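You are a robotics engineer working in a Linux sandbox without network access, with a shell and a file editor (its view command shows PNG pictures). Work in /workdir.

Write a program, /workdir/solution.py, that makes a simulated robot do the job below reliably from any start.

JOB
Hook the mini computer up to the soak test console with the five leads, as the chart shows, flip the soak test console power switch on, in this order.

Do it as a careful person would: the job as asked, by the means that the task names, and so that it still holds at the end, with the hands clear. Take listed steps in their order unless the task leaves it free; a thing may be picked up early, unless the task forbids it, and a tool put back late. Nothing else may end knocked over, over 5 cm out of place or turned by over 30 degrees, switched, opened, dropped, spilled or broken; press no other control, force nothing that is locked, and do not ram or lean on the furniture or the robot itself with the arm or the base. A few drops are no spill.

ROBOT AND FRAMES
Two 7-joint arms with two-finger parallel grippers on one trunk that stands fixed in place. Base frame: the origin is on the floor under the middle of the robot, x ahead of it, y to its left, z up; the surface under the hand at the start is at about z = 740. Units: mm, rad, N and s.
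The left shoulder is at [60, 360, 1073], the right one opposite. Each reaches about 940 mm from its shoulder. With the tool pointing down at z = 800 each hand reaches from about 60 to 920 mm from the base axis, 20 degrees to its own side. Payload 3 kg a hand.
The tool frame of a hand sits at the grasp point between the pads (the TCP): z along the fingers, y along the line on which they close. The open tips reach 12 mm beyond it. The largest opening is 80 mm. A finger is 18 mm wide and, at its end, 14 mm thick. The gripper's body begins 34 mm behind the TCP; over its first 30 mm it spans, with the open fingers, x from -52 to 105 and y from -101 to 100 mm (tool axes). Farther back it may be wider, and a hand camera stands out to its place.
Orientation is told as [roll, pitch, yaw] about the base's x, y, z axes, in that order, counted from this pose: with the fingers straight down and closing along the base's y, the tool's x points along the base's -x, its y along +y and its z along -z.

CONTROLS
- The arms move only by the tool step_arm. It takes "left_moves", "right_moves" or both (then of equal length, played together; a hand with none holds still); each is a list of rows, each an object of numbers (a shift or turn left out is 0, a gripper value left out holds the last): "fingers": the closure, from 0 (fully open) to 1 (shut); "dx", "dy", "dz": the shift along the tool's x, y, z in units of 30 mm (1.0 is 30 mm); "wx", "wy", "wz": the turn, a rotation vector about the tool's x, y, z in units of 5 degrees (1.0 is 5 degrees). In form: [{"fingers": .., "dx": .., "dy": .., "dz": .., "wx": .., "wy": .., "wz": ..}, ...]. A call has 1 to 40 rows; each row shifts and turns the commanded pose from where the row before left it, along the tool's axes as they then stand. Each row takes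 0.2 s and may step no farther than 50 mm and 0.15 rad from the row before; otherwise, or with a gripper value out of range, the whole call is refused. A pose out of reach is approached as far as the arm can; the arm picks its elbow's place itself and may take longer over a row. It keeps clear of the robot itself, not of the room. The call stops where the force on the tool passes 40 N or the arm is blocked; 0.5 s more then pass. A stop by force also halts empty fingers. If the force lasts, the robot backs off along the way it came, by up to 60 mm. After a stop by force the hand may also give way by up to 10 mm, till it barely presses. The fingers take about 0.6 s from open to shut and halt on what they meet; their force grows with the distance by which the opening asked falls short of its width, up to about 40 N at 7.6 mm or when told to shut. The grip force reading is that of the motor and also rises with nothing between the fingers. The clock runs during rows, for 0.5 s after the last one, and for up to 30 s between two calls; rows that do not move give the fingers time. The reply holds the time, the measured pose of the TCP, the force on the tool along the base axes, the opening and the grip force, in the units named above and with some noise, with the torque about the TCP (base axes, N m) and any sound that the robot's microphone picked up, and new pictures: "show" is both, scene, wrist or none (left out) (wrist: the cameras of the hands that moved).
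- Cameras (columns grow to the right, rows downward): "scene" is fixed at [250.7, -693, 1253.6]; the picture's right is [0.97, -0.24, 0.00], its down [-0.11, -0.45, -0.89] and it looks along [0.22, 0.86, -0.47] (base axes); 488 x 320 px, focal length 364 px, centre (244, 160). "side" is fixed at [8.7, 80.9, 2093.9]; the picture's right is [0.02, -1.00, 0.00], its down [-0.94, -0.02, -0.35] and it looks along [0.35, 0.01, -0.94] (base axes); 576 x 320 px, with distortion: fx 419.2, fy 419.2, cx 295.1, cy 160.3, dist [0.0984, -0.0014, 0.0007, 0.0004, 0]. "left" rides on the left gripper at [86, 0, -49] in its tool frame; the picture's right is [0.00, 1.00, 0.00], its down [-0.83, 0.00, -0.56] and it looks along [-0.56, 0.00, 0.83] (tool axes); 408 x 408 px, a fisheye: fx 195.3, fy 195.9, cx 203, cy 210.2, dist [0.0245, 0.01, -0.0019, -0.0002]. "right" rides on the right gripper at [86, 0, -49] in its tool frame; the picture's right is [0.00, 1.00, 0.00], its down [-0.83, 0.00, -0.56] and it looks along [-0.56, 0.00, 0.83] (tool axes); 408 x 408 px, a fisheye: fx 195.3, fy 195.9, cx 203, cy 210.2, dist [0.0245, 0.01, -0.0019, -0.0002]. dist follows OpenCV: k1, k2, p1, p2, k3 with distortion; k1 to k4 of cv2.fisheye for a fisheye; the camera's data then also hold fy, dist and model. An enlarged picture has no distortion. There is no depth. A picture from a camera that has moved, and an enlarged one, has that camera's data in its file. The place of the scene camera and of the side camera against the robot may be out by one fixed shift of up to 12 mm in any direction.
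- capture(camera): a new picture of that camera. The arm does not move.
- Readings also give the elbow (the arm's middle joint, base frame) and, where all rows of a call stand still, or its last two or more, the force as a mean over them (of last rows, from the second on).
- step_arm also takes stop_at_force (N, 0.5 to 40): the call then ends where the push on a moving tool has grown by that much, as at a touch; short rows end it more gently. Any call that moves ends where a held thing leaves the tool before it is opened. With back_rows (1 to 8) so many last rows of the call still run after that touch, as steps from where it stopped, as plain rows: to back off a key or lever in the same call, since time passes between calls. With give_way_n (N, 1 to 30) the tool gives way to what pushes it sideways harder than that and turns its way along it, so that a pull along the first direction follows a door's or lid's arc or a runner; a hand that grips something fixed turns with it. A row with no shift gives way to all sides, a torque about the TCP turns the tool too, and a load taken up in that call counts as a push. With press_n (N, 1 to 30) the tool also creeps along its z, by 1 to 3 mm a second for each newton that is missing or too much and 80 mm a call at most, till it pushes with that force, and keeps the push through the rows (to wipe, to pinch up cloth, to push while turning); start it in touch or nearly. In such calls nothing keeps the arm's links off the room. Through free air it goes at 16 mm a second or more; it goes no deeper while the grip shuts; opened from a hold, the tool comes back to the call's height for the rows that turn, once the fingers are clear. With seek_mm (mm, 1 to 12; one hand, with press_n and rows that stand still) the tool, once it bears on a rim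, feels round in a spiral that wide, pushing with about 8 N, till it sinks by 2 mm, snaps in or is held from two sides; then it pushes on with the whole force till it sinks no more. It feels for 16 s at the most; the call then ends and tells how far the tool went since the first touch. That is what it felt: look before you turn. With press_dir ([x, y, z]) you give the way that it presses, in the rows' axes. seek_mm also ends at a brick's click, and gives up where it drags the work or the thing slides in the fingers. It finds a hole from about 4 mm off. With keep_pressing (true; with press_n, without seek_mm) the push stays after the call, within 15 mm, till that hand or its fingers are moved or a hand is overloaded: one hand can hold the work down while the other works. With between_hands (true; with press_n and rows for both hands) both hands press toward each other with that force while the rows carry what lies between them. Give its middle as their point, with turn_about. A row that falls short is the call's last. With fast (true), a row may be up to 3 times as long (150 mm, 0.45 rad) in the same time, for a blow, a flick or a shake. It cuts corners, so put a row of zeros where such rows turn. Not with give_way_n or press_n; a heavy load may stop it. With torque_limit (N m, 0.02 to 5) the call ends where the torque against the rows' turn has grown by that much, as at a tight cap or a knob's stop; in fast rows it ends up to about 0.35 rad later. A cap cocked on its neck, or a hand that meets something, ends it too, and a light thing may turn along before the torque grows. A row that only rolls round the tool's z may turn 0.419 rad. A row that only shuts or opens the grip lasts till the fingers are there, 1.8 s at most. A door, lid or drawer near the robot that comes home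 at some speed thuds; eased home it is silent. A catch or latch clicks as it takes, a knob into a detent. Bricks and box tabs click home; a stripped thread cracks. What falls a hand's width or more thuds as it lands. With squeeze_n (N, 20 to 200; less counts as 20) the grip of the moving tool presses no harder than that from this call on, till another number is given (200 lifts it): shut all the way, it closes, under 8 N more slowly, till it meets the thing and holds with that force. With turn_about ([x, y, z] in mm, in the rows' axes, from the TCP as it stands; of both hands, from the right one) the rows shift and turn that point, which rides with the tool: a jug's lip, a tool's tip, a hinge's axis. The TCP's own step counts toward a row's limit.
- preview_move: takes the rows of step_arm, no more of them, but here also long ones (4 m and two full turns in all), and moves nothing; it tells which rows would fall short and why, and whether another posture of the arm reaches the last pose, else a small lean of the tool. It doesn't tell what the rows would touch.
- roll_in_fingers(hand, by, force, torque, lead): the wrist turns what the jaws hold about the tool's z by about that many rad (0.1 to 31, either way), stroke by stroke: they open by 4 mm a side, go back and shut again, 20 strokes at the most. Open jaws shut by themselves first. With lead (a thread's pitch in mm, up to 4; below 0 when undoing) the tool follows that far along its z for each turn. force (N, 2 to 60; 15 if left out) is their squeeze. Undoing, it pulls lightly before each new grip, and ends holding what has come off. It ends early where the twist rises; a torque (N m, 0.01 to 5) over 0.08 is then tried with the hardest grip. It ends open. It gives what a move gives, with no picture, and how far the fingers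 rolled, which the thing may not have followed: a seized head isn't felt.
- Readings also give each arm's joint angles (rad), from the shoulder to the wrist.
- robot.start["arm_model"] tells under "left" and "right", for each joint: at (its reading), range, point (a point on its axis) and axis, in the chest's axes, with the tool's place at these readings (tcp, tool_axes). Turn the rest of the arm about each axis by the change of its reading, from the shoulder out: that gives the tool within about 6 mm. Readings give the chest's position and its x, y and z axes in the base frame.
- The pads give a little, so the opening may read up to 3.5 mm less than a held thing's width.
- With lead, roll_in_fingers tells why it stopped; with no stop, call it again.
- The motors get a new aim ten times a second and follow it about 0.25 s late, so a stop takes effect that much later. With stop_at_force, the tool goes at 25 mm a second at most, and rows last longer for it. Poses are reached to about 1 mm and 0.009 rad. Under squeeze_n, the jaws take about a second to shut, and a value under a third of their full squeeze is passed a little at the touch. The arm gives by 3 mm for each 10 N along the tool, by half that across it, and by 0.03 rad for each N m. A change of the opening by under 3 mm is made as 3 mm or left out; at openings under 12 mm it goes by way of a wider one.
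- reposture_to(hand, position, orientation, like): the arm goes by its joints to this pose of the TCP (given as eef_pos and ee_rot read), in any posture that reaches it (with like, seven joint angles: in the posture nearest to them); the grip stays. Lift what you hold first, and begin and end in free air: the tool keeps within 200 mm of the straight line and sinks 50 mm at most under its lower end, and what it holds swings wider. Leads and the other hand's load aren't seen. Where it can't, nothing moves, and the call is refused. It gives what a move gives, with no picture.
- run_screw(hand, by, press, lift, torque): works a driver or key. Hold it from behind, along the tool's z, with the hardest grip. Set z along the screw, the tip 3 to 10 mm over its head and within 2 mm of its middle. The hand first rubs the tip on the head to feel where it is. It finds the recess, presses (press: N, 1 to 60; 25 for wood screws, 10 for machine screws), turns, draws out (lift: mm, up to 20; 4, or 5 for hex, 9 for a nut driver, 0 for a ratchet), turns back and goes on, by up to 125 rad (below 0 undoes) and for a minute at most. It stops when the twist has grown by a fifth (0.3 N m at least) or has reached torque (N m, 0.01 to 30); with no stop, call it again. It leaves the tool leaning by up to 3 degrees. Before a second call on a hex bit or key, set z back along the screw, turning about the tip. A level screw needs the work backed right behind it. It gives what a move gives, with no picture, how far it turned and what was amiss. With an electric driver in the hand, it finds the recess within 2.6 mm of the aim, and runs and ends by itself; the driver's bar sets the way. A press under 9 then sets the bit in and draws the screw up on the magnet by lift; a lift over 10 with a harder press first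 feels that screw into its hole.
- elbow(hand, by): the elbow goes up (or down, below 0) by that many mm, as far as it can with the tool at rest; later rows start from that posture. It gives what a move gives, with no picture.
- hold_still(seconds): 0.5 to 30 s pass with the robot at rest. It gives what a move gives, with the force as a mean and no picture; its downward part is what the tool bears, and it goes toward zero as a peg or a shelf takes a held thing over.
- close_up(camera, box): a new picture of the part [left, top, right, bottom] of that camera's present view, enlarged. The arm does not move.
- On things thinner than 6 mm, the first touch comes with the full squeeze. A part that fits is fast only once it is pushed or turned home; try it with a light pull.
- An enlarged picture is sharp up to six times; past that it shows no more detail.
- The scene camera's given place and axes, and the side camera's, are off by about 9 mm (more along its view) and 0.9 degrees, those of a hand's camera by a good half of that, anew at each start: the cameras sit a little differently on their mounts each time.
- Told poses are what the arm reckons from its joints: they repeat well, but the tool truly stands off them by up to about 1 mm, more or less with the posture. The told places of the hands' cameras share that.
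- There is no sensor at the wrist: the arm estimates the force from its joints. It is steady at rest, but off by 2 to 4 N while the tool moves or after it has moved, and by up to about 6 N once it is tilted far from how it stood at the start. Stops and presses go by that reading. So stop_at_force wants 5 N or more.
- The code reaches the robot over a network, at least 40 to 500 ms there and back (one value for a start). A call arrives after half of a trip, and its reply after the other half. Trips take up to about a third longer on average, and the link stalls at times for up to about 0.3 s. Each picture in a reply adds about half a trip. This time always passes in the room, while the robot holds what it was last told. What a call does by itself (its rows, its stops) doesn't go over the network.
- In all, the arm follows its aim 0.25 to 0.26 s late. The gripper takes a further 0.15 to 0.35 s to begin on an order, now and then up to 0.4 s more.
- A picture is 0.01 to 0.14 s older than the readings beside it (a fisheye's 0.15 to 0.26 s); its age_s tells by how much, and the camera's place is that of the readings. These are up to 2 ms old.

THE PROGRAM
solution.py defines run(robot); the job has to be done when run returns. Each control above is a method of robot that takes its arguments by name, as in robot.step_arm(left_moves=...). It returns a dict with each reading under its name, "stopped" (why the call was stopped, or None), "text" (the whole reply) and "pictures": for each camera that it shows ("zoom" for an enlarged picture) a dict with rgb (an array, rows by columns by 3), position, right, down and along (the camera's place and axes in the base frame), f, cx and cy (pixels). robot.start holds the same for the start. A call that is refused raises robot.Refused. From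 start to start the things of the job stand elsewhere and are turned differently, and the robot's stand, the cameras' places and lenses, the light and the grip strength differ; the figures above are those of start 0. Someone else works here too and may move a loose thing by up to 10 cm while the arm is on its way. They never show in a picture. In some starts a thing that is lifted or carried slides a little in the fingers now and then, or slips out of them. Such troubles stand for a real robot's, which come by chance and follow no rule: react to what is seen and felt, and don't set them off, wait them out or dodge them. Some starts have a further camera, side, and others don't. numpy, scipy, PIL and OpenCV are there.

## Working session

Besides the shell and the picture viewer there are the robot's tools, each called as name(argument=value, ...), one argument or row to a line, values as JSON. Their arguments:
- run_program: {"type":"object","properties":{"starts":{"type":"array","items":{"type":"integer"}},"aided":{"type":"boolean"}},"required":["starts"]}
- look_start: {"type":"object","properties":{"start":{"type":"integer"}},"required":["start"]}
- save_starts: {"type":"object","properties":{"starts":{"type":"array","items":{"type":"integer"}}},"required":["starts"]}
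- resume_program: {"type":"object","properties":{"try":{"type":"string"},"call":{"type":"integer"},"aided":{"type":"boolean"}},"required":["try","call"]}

Start 0 reads:
time: 0.0
left_eef_pos: [497.9, 348.2, 1105.1]
left_ee_rot: [0.0, 0.002, 0.0]
left_contact_force: [0.0, 0.0, 0.0]
left_torque: [0.0, 0.0, 0.0]
left_grip_width: 80.0
left_finger_force: 0.1
left_joint angles: [0.019, -0.356, 0.007, 2.358, 0.003, 1.141, 0.024]
left_elbow: [27.0, 360.1, 1398.0]
right_eef_pos: [502.8, -153.4, 1113.8]
right_ee_rot: [-0.002, 0.0, 0.0]
right_contact_force: [0.0, 0.0, 0.0]
right_torque: [0.0, 0.0, 0.0]
right_grip_width: 80.0
right_finger_force: 0.0
right_joint angles: [0.312, -0.208, 0.117, 2.189, 0.026, 1.159, 0.415]
right_elbow: [70.9, -346.1, 1399.1]
chest position: [0.1, -0.1, 1072.9]
chest axes: [[1.0, 0.0, 0.0], [0.0, 1.0, 0.0], [0.0, 0.0, 1.0]]
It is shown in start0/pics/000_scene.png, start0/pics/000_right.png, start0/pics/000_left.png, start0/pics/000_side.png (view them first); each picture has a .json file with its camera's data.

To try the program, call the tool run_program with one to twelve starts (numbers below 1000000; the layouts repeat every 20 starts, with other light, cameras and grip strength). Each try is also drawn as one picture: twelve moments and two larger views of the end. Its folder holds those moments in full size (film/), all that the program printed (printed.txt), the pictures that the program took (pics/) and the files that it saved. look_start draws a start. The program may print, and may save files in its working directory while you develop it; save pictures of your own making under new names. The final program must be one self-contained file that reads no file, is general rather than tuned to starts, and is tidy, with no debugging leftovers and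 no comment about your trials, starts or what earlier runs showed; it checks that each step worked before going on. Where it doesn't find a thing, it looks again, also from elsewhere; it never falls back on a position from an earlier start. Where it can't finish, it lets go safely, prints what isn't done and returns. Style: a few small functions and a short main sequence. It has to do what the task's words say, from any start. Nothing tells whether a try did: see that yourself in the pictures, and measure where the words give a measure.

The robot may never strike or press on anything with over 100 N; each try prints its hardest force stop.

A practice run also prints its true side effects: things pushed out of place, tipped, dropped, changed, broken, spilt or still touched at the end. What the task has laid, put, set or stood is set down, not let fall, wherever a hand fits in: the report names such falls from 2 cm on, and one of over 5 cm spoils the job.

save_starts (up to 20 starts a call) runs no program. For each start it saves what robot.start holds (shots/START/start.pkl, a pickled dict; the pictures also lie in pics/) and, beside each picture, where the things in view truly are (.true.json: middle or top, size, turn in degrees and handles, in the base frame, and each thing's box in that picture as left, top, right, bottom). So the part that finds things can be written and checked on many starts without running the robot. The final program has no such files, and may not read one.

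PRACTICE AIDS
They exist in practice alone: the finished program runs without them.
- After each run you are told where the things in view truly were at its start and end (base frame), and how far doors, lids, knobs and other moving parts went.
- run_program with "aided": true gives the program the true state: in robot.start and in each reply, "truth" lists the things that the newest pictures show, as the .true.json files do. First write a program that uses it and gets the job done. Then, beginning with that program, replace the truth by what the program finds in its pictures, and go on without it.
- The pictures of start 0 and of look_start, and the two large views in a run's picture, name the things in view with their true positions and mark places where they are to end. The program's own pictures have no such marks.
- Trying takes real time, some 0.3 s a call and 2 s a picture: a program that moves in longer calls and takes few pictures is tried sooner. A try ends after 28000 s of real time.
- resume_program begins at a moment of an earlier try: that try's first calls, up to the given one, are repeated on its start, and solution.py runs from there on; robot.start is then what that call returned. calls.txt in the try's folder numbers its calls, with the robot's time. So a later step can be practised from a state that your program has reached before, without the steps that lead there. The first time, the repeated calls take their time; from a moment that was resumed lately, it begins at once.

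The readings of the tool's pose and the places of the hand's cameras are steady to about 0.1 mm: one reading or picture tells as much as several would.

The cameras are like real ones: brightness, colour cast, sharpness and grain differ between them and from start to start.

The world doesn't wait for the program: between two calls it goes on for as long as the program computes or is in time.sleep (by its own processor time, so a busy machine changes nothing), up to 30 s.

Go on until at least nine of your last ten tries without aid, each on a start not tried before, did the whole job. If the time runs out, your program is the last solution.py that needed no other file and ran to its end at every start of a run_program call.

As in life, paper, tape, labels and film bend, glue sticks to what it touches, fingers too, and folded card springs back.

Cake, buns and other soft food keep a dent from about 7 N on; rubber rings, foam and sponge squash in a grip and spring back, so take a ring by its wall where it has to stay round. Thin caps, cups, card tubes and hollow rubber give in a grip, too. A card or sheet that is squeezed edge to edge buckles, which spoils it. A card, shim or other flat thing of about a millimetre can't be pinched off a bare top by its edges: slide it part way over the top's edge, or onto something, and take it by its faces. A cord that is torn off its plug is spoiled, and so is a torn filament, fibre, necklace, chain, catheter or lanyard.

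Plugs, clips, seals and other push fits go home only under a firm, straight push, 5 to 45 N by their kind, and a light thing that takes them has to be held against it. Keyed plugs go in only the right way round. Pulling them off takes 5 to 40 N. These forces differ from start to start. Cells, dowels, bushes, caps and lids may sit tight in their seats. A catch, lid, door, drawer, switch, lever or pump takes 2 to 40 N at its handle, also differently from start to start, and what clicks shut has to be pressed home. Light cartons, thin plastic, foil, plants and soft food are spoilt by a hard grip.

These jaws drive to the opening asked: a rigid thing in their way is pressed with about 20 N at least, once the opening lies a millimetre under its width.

```bash
cd /workdir; ls -laR . | head -60; nproc; free -g; python3 -c "import cv2, scipy, numpy; print(cv2.__version__, scipy.__version__, numpy.__version__)"
```

```text
.:
total 16
drwxr-xr-x  4 agent agent 4096 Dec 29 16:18 .
drwxr-xr-x 22 root  root  4096 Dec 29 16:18 ..
drwxr-xr-x  2 agent agent 4096 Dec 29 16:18 pics
drwxr-xr-x  3 agent agent 4096 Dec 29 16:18 start0

./pics:
total 8
drwxr-xr-x 2 agent agent 4096 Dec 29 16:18 .
drwxr-xr-x 4 agent agent 4096 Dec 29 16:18 ..

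./start0:
total 12
drwxr-xr-x 3 agent agent 4096 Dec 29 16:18 .
drwxr-xr-x 4 agent agent 4096 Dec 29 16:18 ..
drwxr-xr-x 2 agent agent 4096 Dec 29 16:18 pics

./start0/pics:
total 980
drwxr-xr-x 2 agent agent   4096 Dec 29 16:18 .
drwxr-xr-x 3 agent agent   4096 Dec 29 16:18 ..
-rw-r--r-- 1 agent agent    266 Jan  1  1970 000_left.json
-rw-r--r-- 1 agent agent 217279 Jan  1  1970 000_left.png
-rw-r--r-- 1 agent agent    270 Jan  1  1970 000_right.json
-rw-r--r-- 1 agent agent 237430 Jan  1  1970 000_right.png
-rw-r--r-- 1 agent agent    196 Jan  1  1970 000_scene.json
-rw-r--r-- 1 agent agent 266089 Jan  1  1970 000_scene.png
-rw-r--r-- 1 agent agent    271 Jan  1  1970 000_side.json
-rw-r--r-- 1 agent agent 252994 Jan  1  1970 000_side.png
2
               total        used        free      shared  buff/cache   available
Mem:               3           0           3           0           0           3
Swap:              0           0           0
4.12.0 1.16.1 2.3.5
```

View /workdir/start0/pics/000_scene.png

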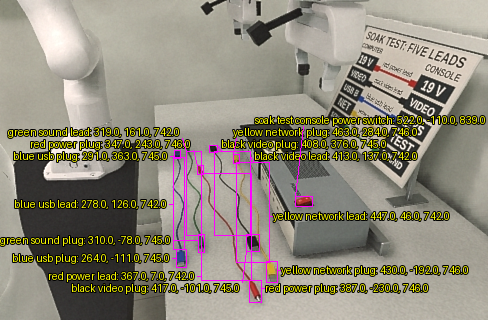

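View /workdir/start0/pics/000_right.png

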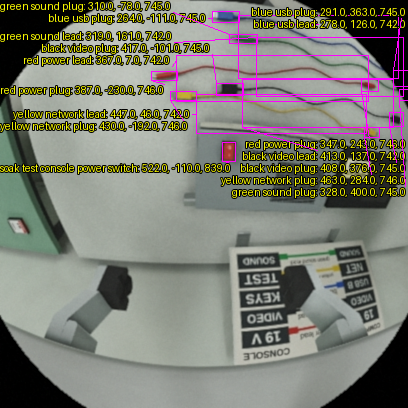

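View /workdir/start0/pics/000_left.png

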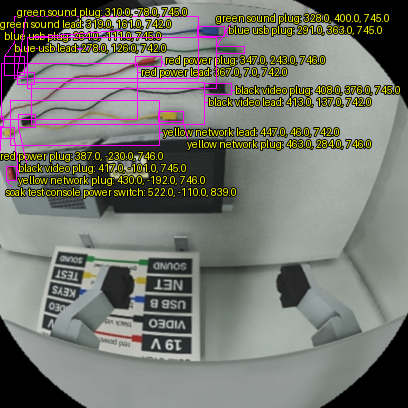

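View /workdir/start0/pics/000_side.png

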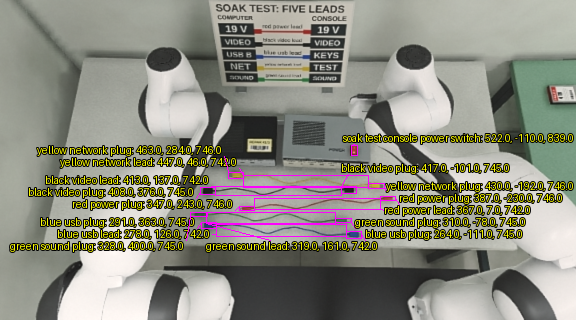

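save_starts(
  starts=[0,1,2,3,4,5,6,7,8,9,10,11,12,13,14,15,16,17,18,19],
)

```text
shots/0: start.pkl, pics/000_scene.true.json, pics/000_right.true.json, pics/000_left.true.json, pics/000_side.true.json
shots/1: start.pkl, pics/000_scene.true.json, pics/000_right.true.json, pics/000_left.true.json, pics/000_side.true.json
shots/2: start.pkl, pics/000_scene.true.json, pics/000_right.true.json, pics/000_left.true.json, pics/000_side.true.json
shots/3: start.pkl, pics/000_scene.true.json, pics/000_right.true.json, pics/000_left.true.json, pics/000_side.true.json
shots/4: start.pkl, pics/000_scene.true.json, pics/000_right.true.json, pics/000_left.true.json, pics/000_side.true.json
shots/5: start.pkl, pics/000_scene.true.json, pics/000_right.true.json, pics/000_left.true.json, pics/000_side.true.json
shots/6: start.pkl, pics/000_scene.true.json, pics/000_right.true.json, pics/000_left.true.json, pics/000_side.true.json
shots/7: start.pkl, pics/000_scene.true.json, pics/000_right.true.json, pics/000_left.true.json, pics/000_side.true.json
shots/8: start.pkl, pics/000_scene.true.json, pics/000_right.true.json, pics/000_left.true.json, pics/000_side.true.json
shots/9: start.pkl, pics/000_scene.true.json, pics/000_right.true.json, pics/000_left.true.json, pics/000_side.true.json
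shots/10: start.pkl, pics/000_scene.true.json, pics/000_right.true.json, pics/000_left.true.json, pics/000_side.true.json
shots/11: start.pkl, pics/000_scene.true.json, pics/000_right.true.json, pics/000_left.true.json, pics/000_side.true.json
shots/12: start.pkl, pics/000_scene.true.json, pics/000_right.true.json, pics/000_left.true.json, pics/000_side.true.json
shots/13: start.pkl, pics/000_scene.true.json, pics/000_right.true.json, pics/000_left.true.json, pics/000_side.true.json
shots/14: start.pkl, pics/000_scene.true.json, pics/000_right.true.json, pics/000_left.true.json, pics/000_side.true.json
shots/15: start.pkl, pics/000_scene.true.json, pics/000_right.true.json, pics/000_left.true.json, pics/000_side.true.json
shots/16: start.pkl, pics/000_scene.true.json, pics/000_right.true.json, pics/000_left.true.json, pics/000_side.true.json
shots/17: start.pkl, pics/000_scene.true.json, pics/000_right.true.json, pics/000_left.true.json, pics/000_side.true.json
shots/18: start.pkl, pics/000_scene.true.json, pics/000_right.true.json, pics/000_left.true.json, pics/000_side.true.json
shots/19: start.pkl, pics/000_scene.true.json, pics/000_right.true.json, pics/000_left.true.json, pics/000_side.true.json
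```

```bash
cd /workdir; cat start0/pics/*.json; ls shots shots/0 shots/0/pics
```

```text
{"position": [412.0, 349.0, 1154.1], "right": [-0.0005, 1.0, -0.0008], "down": [0.8286, 0.0008, 0.56], "along": [0.56, -0.0004, -0.8286], "f": 195.3, "cx": 203.0, "cy": 210.2, "fy": 195.9, "dist": [0.0245, 0.01, -0.0019, -0.0002], "model": "fisheye", "age_s": 0.205}{"position": [416.9, -153.5, 1162.4], "right": [-0.0005, 1.0, -0.0011], "down": [0.8278, 0.001, 0.5611], "along": [0.5611, -0.0006, -0.8278], "f": 195.3, "cx": 203.0, "cy": 210.2, "fy": 195.9, "dist": [0.0245, 0.01, -0.0019, -0.0002], "model": "fisheye", "age_s": 0.234}{"position": [250.7, -693.0, 1253.6], "right": [0.9696, -0.2447, 0.0], "down": [-0.1138, -0.4509, -0.8853], "along": [0.2166, 0.8584, -0.465], "f": 363.9, "cx": 244.0, "cy": 160.0, "age_s": 0.047}{"position": [8.7, 80.9, 2093.9], "right": [0.0162, -0.9999, 0.0], "down": [-0.9356, -0.0152, -0.3527], "along": [0.3527, 0.0057, -0.9357], "f": 419.2, "cx": 295.1, "cy": 160.3, "fy": 419.2, "dist": [0.0984, -0.0014, 0.0007, 0.0004, 0], "model": "radial", "age_s": 0.047}shots:
0
1
10
11
12
13
14
15
16
17
18
19
2
3
4
5
6
7
8
9

shots/0:
pics
start.pkl

shots/0/pics:
000_left.json
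000_left.png
000_left.true.json
000_right.json
000_right.png
000_right.true.json
000_scene.json
000_scene.png
000_scene.true.json
000_side.json
000_side.png
000_side.true.json
```

```bash
cd /workdir; cat shots/0/pics/000_side.true.json; echo; python3 -c "
import pickle, numpy as np
d=pickle.load(open('shots/0/start.pkl','rb'))
for k,v in d.items():
    if k=='pictures':
        for c,p in v.items(): print(c,{kk:(vv if kk!='rgb' else vv.shape) for kk,vv in p.items()})
    else: print(k,repr(v))
"
```

```text
{"time_s": 0.0, "things": [{"name": "red power lead", "centre": [367.0, 7.0, 742.0], "corners": [[349.0, 221.0, 746.0], [349.0, 221.0, 746.0], [386.0, -208.0, 746.0], [386.0, -208.0, 746.0]], "top_z": 746.0, "box": [254, 198, 380, 209]}, {"name": "red power plug", "centre": [347.0, 243.0, 746.0], "size": [12.0, 12.0, 50.0], "yaw": 5.0, "tilt": 90, "foot_top_z": [740.0, 752.0], "box": [239, 206, 254, 210]}, {"name": "red power plug", "centre": [387.0, -230.0, 746.0], "size": [12.0, 12.0, 50.0], "yaw": -175.0, "tilt": 90, "foot_top_z": [740.0, 752.0], "box": [380, 196, 395, 200]}, {"name": "black video lead", "centre": [413.0, 137.0, 742.0], "corners": [[408.0, 352.0, 745.0], [408.0, 352.0, 745.0], [417.0, -78.0, 745.0], [417.0, -78.0, 745.0]], "top_z": 745.0, "box": [215, 186, 341, 195]}, {"name": "black video plug", "centre": [408.0, 376.0, 745.0], "size": [21.0, 11.0, 51.0], "yaw": 1.0, "tilt": 90, "foot_top_z": [740.0, 751.0], "box": [200, 187, 215, 194]}, {"name": "black video plug", "centre": [417.0, -101.0, 745.0], "size": [21.0, 11.0, 51.0], "yaw": -180.0, "tilt": 90, "foot_top_z": [740.0, 751.0], "box": [341, 186, 356, 193]}, {"name": "blue usb lead", "centre": [278.0, 126.0, 742.0], "corners": [[290.0, 340.0, 745.0], [266.0, -89.0, 745.0], [266.0, -89.0, 745.0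], [290.0, 340.0, 745.0]], "top_z": 745.0, "box": [216, 224, 346, 236]}, {"name": "blue usb plug", "centre": [291.0, 363.0, 745.0], "size": [17.0, 10.0, 49.0], "yaw": -3.0, "tilt": 90, "foot_top_z": [740.0, 750.0], "box": [201, 222, 216, 228]}, {"name": "blue usb plug", "centre": [264.0, -111.0, 745.0], "size": [17.0, 10.0, 49.0], "yaw": 177.0, "tilt": 90, "foot_top_z": [740.0, 750.0], "box": [346, 231, 361, 238]}, {"name": "yellow network lead", "centre": [447.0, 46.0, 742.0], "corners": [[462.0, 260.0, 746.0], [433.0, -169.0, 746.0], [433.0, -169.0, 746.0], [462.0, 260.0, 746.0]], "top_z": 746.0, "box": [243, 175, 368, 187]}, {"name": "yellow network plug", "centre": [463.0, 284.0, 746.0], "size": [15.0, 13.0, 51.0], "yaw": -4.0, "tilt": 90, "foot_top_z": [740.0, 753.0], "box": [228, 172, 243, 178]}, {"name": "yellow network plug", "centre": [430.0, -192.0, 746.0], "size": [15.0, 13.0, 51.0], "yaw": 174.0, "tilt": 90, "foot_top_z": [740.0, 753.0], "box": [368, 183, 384, 188]}, {"name": "green sound lead", "centre": [319.0, 161.0, 742.0], "corners": [[327.0, 376.0, 745.0], [327.0, 376.0, 745.0], [311.0, -54.0, 745.0], [311.0, -54.0, 745.0]], "top_z": 745.0, "box": [206, 212, 335, 223]}, {"name": "green sound plug", "centre": [328.0, 400.0, 745.0], "size": [11.0, 11.0, 52.0], "yaw": -2.0, "tilt": 90, "foot_top_z": [740.0, 751.0], "box": [190, 212, 207, 216]}, {"name": "green sound plug", "centre": [310.0, -78.0, 745.0], "size": [11.0, 11.0, 52.0], "yaw": 178.0, "tilt": 90, "foot_top_z": [740.0, 751.0], "box": [335, 218, 351, 222]}, {"name": "soak test console power switch", "centre": [522.0, -110.0, 839.0], "handles": [[521.0, -110.0, 844.0]], "moves": "turns", "axis": [0.04, 1.0, 0.0], "pivot": [523.0, -110.0, 836.0], "now": -0.0, "shut_open": [0.0, 26.0], "box": [351,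 145, 357, 155]}]}
stopped None
text 'time: 0.0\nleft_eef_pos: [497.9, 348.2, 1105.1]\nleft_ee_rot: [0.0, 0.002, 0.0]\nleft_contact_force: [0.0, 0.0, 0.0]\nleft_torque: [0.0, 0.0, 0.0]\nleft_grip_width: 80.0\nleft_finger_force: 0.1\nleft_joint angles: [0.019, -0.356, 0.007, 2.358, 0.003, 1.141, 0.024]\nleft_elbow: [27.0, 360.1, 1398.0]\nright_eef_pos: [502.8, -153.4, 1113.8]\nright_ee_rot: [-0.002, 0.0, 0.0]\nright_contact_force: [0.0, 0.0, 0.0]\nright_torque: [0.0, 0.0, 0.0]\nright_grip_width: 80.0\nright_finger_force: 0.0\nright_joint angles: [0.312, -0.208, 0.117, 2.189, 0.026, 1.159, 0.415]\nright_elbow: [70.9, -346.1, 1399.1]\nchest position: [0.1, -0.1, 1072.9]\nchest axes: [[1.0, 0.0, 0.0], [0.0, 1.0, 0.0], [0.0, 0.0, 1.0]]'
time 0.0
left_eef_pos [497.9, 348.2, 1105.1]
left_ee_rot [0.0, 0.002, 0.0]
left_contact_force [0.0, 0.0, 0.0]
left_torque [0.0, 0.0, 0.0]
left_grip_width 80.0
left_finger_force 0.1
left_joint angles [0.019, -0.356, 0.007, 2.358, 0.003, 1.141, 0.024]
left_elbow [27.0, 360.1, 1398.0]
right_eef_pos [502.8, -153.4, 1113.8]
right_ee_rot [-0.002, 0.0, 0.0]
right_contact_force [0.0, 0.0, 0.0]
right_torque [0.0, 0.0, 0.0]
right_grip_width 80.0
right_finger_force 0.0
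right_joint angles [0.312, -0.208, 0.117, 2.189, 0.026, 1.159, 0.415]
right_elbow [70.9, -346.1, 1399.1]
chest position [0.1, -0.1, 1072.9]
chest axes [[1.0, 0.0, 0.0], [0.0, 1.0, 0.0], [0.0, 0.0, 1.0]]
scene {'position': array([ 250.7, -693. , 1253.6]), 'right': array([ 0.9696, -0.2447,  0.    ]), 'down': array([-0.1138, -0.4509, -0.8853]), 'along': array([ 0.2166,  0.8584, -0.465 ]), 'f': 363.9, 'cx': 244.0, 'cy': 160.0, 'age_s': 0.047, 'rgb': (320, 488, 3)}
right {'position': array([ 416.9, -153.5, 1162.4]), 'right': array([-5.0e-04,  1.0e+00, -1.1e-03]), 'down': array([0.8278, 0.001 , 0.5611]), 'along': array([ 5.611e-01, -6.000e-04, -8.278e-01]), 'f': 195.3, 'cx': 203.0, 'cy': 210.2, 'fy': 195.9, 'dist': array([ 0.0245,  0.01  , -0.0019, -0.0002]), 'model': 'fisheye', 'age_s': 0.234, 'rgb': (408, 408, 3)}
left {'position': array([ 412. ,  349. , 1154.1]), 'right': array([-5.e-04,  1.e+00, -8.e-04]), 'down': array([8.286e-01, 8.000e-04, 5.600e-01]), 'along': array([ 5.600e-01, -4.000e-04, -8.286e-01]), 'f': 195.3, 'cx': 203.0, 'cy': 210.2, 'fy': 195.9, 'dist': array([ 0.0245,  0.01  , -0.0019, -0.0002]), 'model': 'fisheye', 'age_s': 0.205, 'rgb': (408, 408, 3)}
side {'position': array([   8.7,   80.9, 2093.9]), 'right': array([ 0.0162, -0.9999,  0.    ]), 'down': array([-0.9356, -0.0152, -0.3527]), 'along': array([ 0.3527,  0.0057, -0.9357]), 'f': 419.2, 'cx': 295.1, 'cy': 160.3, 'fy': 419.2, 'dist': array([ 0.0984, -0.0014,  0.0007,  0.0004,  0.    ]), 'model': 'radial', 'age_s': 0.047, 'rgb': (320, 576, 3)}
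arm_model {'left': {'at': [0.01955, -0.35622, 0.00663, 2.35846, 0.00349, 1.14075, 0.02426], 'range': [[-2.86234, 2.86234], [-1.72788, 1.72788], [-2.86234, 2.86234], [0.10472, 3.03687], [-2.86234, 2.86234], [-0.57596, 3.12414], [-3.64774, 2.07694]], 'point': [[60.0, 360.0, 0.0], [60.0, 360.0, 0.0], [-50.2, 362.1, 296.2], [27.1, 360.1, 324.9], [410.3, 350.5, 239.3], [410.3, 350.5, 239.3], [498.1, 348.3, 132.2]], 'axis': [[0.0, 0.0, -1.0], [0.0195, 0.9998, 0.0], [0.3487, -0.0068, -0.9372], [0.0256, 0.9997, 0.0023], [-0.9081, 0.0223, 0.4182], [0.0242, 0.9997, -0.0008], [0.0015, 0.0008, 1.0]], 'slides': [False, False, False, False, False, False, False], 'tcp': [498.0, 348.2, 32.2], 'tool_axes': [[-1.0, -0.0001, 0.0015], [-0.0001, 1.0, -0.0008], [-0.0015, -0.0008, -1.0]]}, 'right': {'at': [0.31189, -0.20787, 0.11764, 2.18952, 0.02548, 1.1596, 0.41609], 'range': [[-2.86234, 2.86234], [-1.72788, 1.72788], [-2.86234, 2.86234], [0.10472, 3.03687], [-2.86234, 2.86234], [-0.57596, 3.12414], [-3.64774, 2.07694]], 'point': [[60.0, -360.0, 0.0], [60.0, -360.0, 0.0], [-2.1, -380.0, 309.2], [71.2, -346.2, 326.1], [422.4, -188.6, 247.9], [422.4, -188.6, 247.9], [502.8, -153.1, 140.8]], 'axis': [[0.0, 0.0, 1.0], [-0.3069, 0.9518, 0.0], [-0.1965, -0.0633, 0.9785], [-0.414, 0.91, -0.0242], [0.838, 0.3706, -0.4005], [-0.4047, 0.9144, -0.0008], [-0.0004, -0.0011, -1.0]], 'slides': [False, False, False, False, False, False, False], 'tcp': [502.8, -153.2, 40.8], 'tool_axes': [[-1.0, -0.0007, 0.0004], [-0.0007, 1.0, -0.0011], [-0.0004, -0.0011, -1.0]]}}
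```

```bash
cd /workdir; mkdir -p v; python3 -c "
import cv2, numpy as np
for cam in ['side','scene']:
  for half in range(2):
    ims=[cv2.resize(cv2.imread(f'shots/{i}/pics/000_{cam}.png'),(576,320)) for i in range(half*10,half*10+10)]
    ims+= [np.zeros_like(ims[0])]*2
    cv2.imwrite(f'v/{cam}{half}.png',np.vstack([np.hstack(ims[r*3:r*3+3]) for r in range(4)]))
"
```

```text
(no output)
```

View /workdir/v/scene0.png

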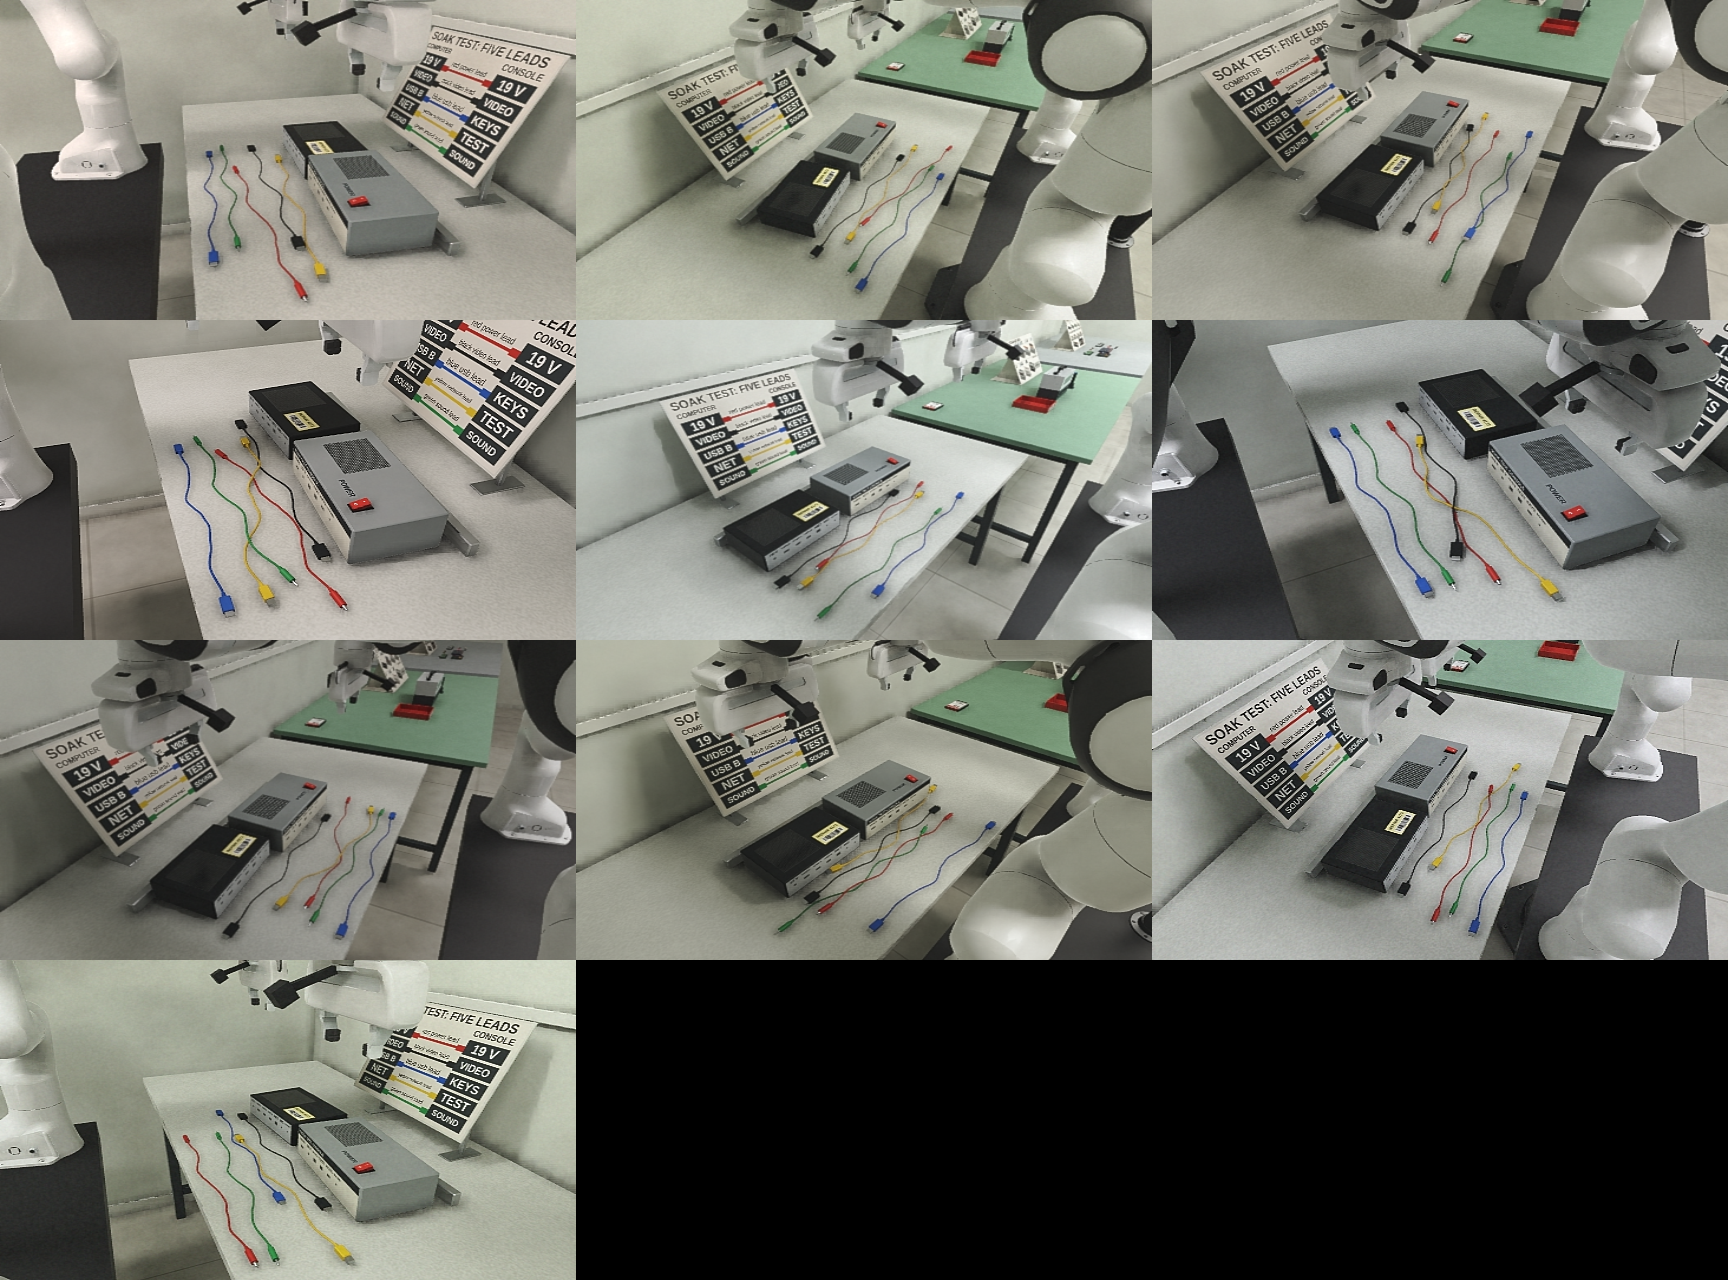

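```bash
cd /workdir; ls shots/*/pics/000_side.png | wc -l; ls v; python3 -c "
import json,pickle
for i in range(20):
    d=pickle.load(open(f'shots/{i}/start.pkl','rb'))
    print(i,list(d['pictures']),d['left_eef_pos'],d['right_eef_pos'],d['chest position'],d['pictures']['scene']['position'], d['pictures']['left']['f'], d['pictures']['left']['rgb'].shape)
"
```

```text
20
scene0.png
scene1.png
side0.png
side1.png
0 ['scene', 'right', 'left', 'side'] [497.9, 348.2, 1105.1] [502.8, -153.4, 1113.8] [0.1, -0.1, 1072.9] [ 250.7 -693.  1253.6] 195.3 (408, 408, 3)
1 ['scene', 'right', 'left', 'side'] [605.5, 262.0, 1191.2] [653.4, -190.1, 1132.8] [0.1, -0.1, 1072.9] [ 188.5  751.2 1489.7] 195.3 (408, 408, 3)
2 ['scene', 'right', 'left', 'side'] [513.9, 212.2, 1132.0] [606.4, -279.1, 1141.2] [0.1, 0.1, 1072.9] [ 171.4  704.5 1484.9] 195.3 (408, 408, 3)
3 ['scene', 'right', 'left', 'side'] [426.3, 321.3, 1093.6] [540.8, -49.9, 1145.6] [-0.2, -0.0, 1073.0] [ 307.3 -539.9 1383.9] 195.3 (408, 408, 3)
4 ['scene', 'right', 'left', 'side'] [522.2, 263.6, 1184.5] [480.0, -70.2, 1189.1] [0.0, 0.0, 1073.2] [ 147.8  739.9 1417.1] 195.3 (408, 408, 3)
5 ['scene', 'right', 'left', 'side'] [508.1, 230.7, 1188.9] [572.8, -197.8, 1092.3] [0.1, -0.0, 1073.2] [ 221.1 -541.  1458.6] 195.3 (408, 408, 3)
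6 ['scene', 'right', 'left', 'side'] [641.2, 271.3, 1176.9] [526.2, -236.1, 1115.3] [0.0, 0.1, 1073.0] [ 258.3  681.5 1438.1] 195.3 (408, 408, 3)
7 ['scene', 'right', 'left', 'side'] [522.1, 370.2, 1193.0] [597.6, -83.5, 1140.9] [0.2, 0.0, 1073.0] [  42.3  700.9 1506.7] 195.3 (408, 408, 3)
8 ['scene', 'right', 'left', 'side'] [493.3, 251.2, 1196.2] [558.6, -127.6, 1105.2] [-0.1, 0.1, 1073.0] [ 220.   692.6 1552.4] 195.3 (408, 408, 3)
9 ['scene', 'right', 'left', 'side'] [554.6, 256.6, 1121.4] [492.4, -213.3, 1141.4] [0.1, -0.0, 1073.1] [ 216.7 -650.5 1245. ] 195.3 (408, 408, 3)
10 ['scene', 'right', 'left', 'side'] [559.6, 280.0, 1125.5] [567.5, -194.0, 1130.8] [0.1, 0.0, 1073.0] [ 175.9 -589.6 1399.8] 195.3 (408, 408, 3)
11 ['scene', 'right', 'left', 'side'] [528.0, 342.5, 1109.8] [543.4, -128.8, 1138.9] [-0.0, -0.1, 1073.0] [ 115.1 -562.8 1154.8] 195.3 (408, 408, 3)
12 ['scene', 'right', 'left', 'side'] [545.8, 425.7, 1141.1] [636.3, -75.3, 1136.1] [-0.0, -0.1, 1073.0] [ 209.1  643.7 1613.2] 195.3 (408, 408, 3)
13 ['scene', 'right', 'left', 'side'] [613.9, 212.0, 1143.6] [485.1, -234.0, 1123.5] [0.0, 0.0, 1073.2] [ 292.2 -779.4 1290.1] 195.3 (408, 408, 3)
14 ['scene', 'right', 'left', 'side'] [520.4, 329.2, 1106.1] [510.5, -162.1, 1092.0] [-0.0, -0.0, 1073.0] [ 265.9  749.  1563.9] 195.3 (408, 408, 3)
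15 ['scene', 'right', 'left', 'side'] [572.2, 370.8, 1144.9] [633.4, -223.5, 1180.0] [0.0, -0.1, 1072.9] [  85.2  624.2 1510.7] 195.3 (408, 408, 3)
16 ['scene', 'right', 'left', 'side'] [541.9, 187.4, 1168.2] [468.7, -241.0, 1132.6] [0.0, 0.2, 1072.9] [ 149.4 -568.8 1509.8] 195.3 (408, 408, 3)
17 ['scene', 'right', 'left', 'side'] [530.2, 167.5, 1114.1] [536.5, -268.5, 1105.8] [-0.1, -0.1, 1073.1] [ 118.3  719.4 1478.2] 195.3 (408, 408, 3)
18 ['scene', 'right', 'left', 'side'] [469.7, 211.8, 1090.2] [596.8, -164.9, 1138.4] [0.1, 0.0, 1072.9] [ 257.5 -654.6 1193.5] 195.3 (408, 408, 3)
19 ['scene', 'right', 'left', 'side'] [560.2, 192.6, 1114.6] [586.5, -222.7, 1169.1] [0.1, 0.1, 1072.8] [ 335.5  605.1 1568.1] 195.3 (408, 408, 3)
```

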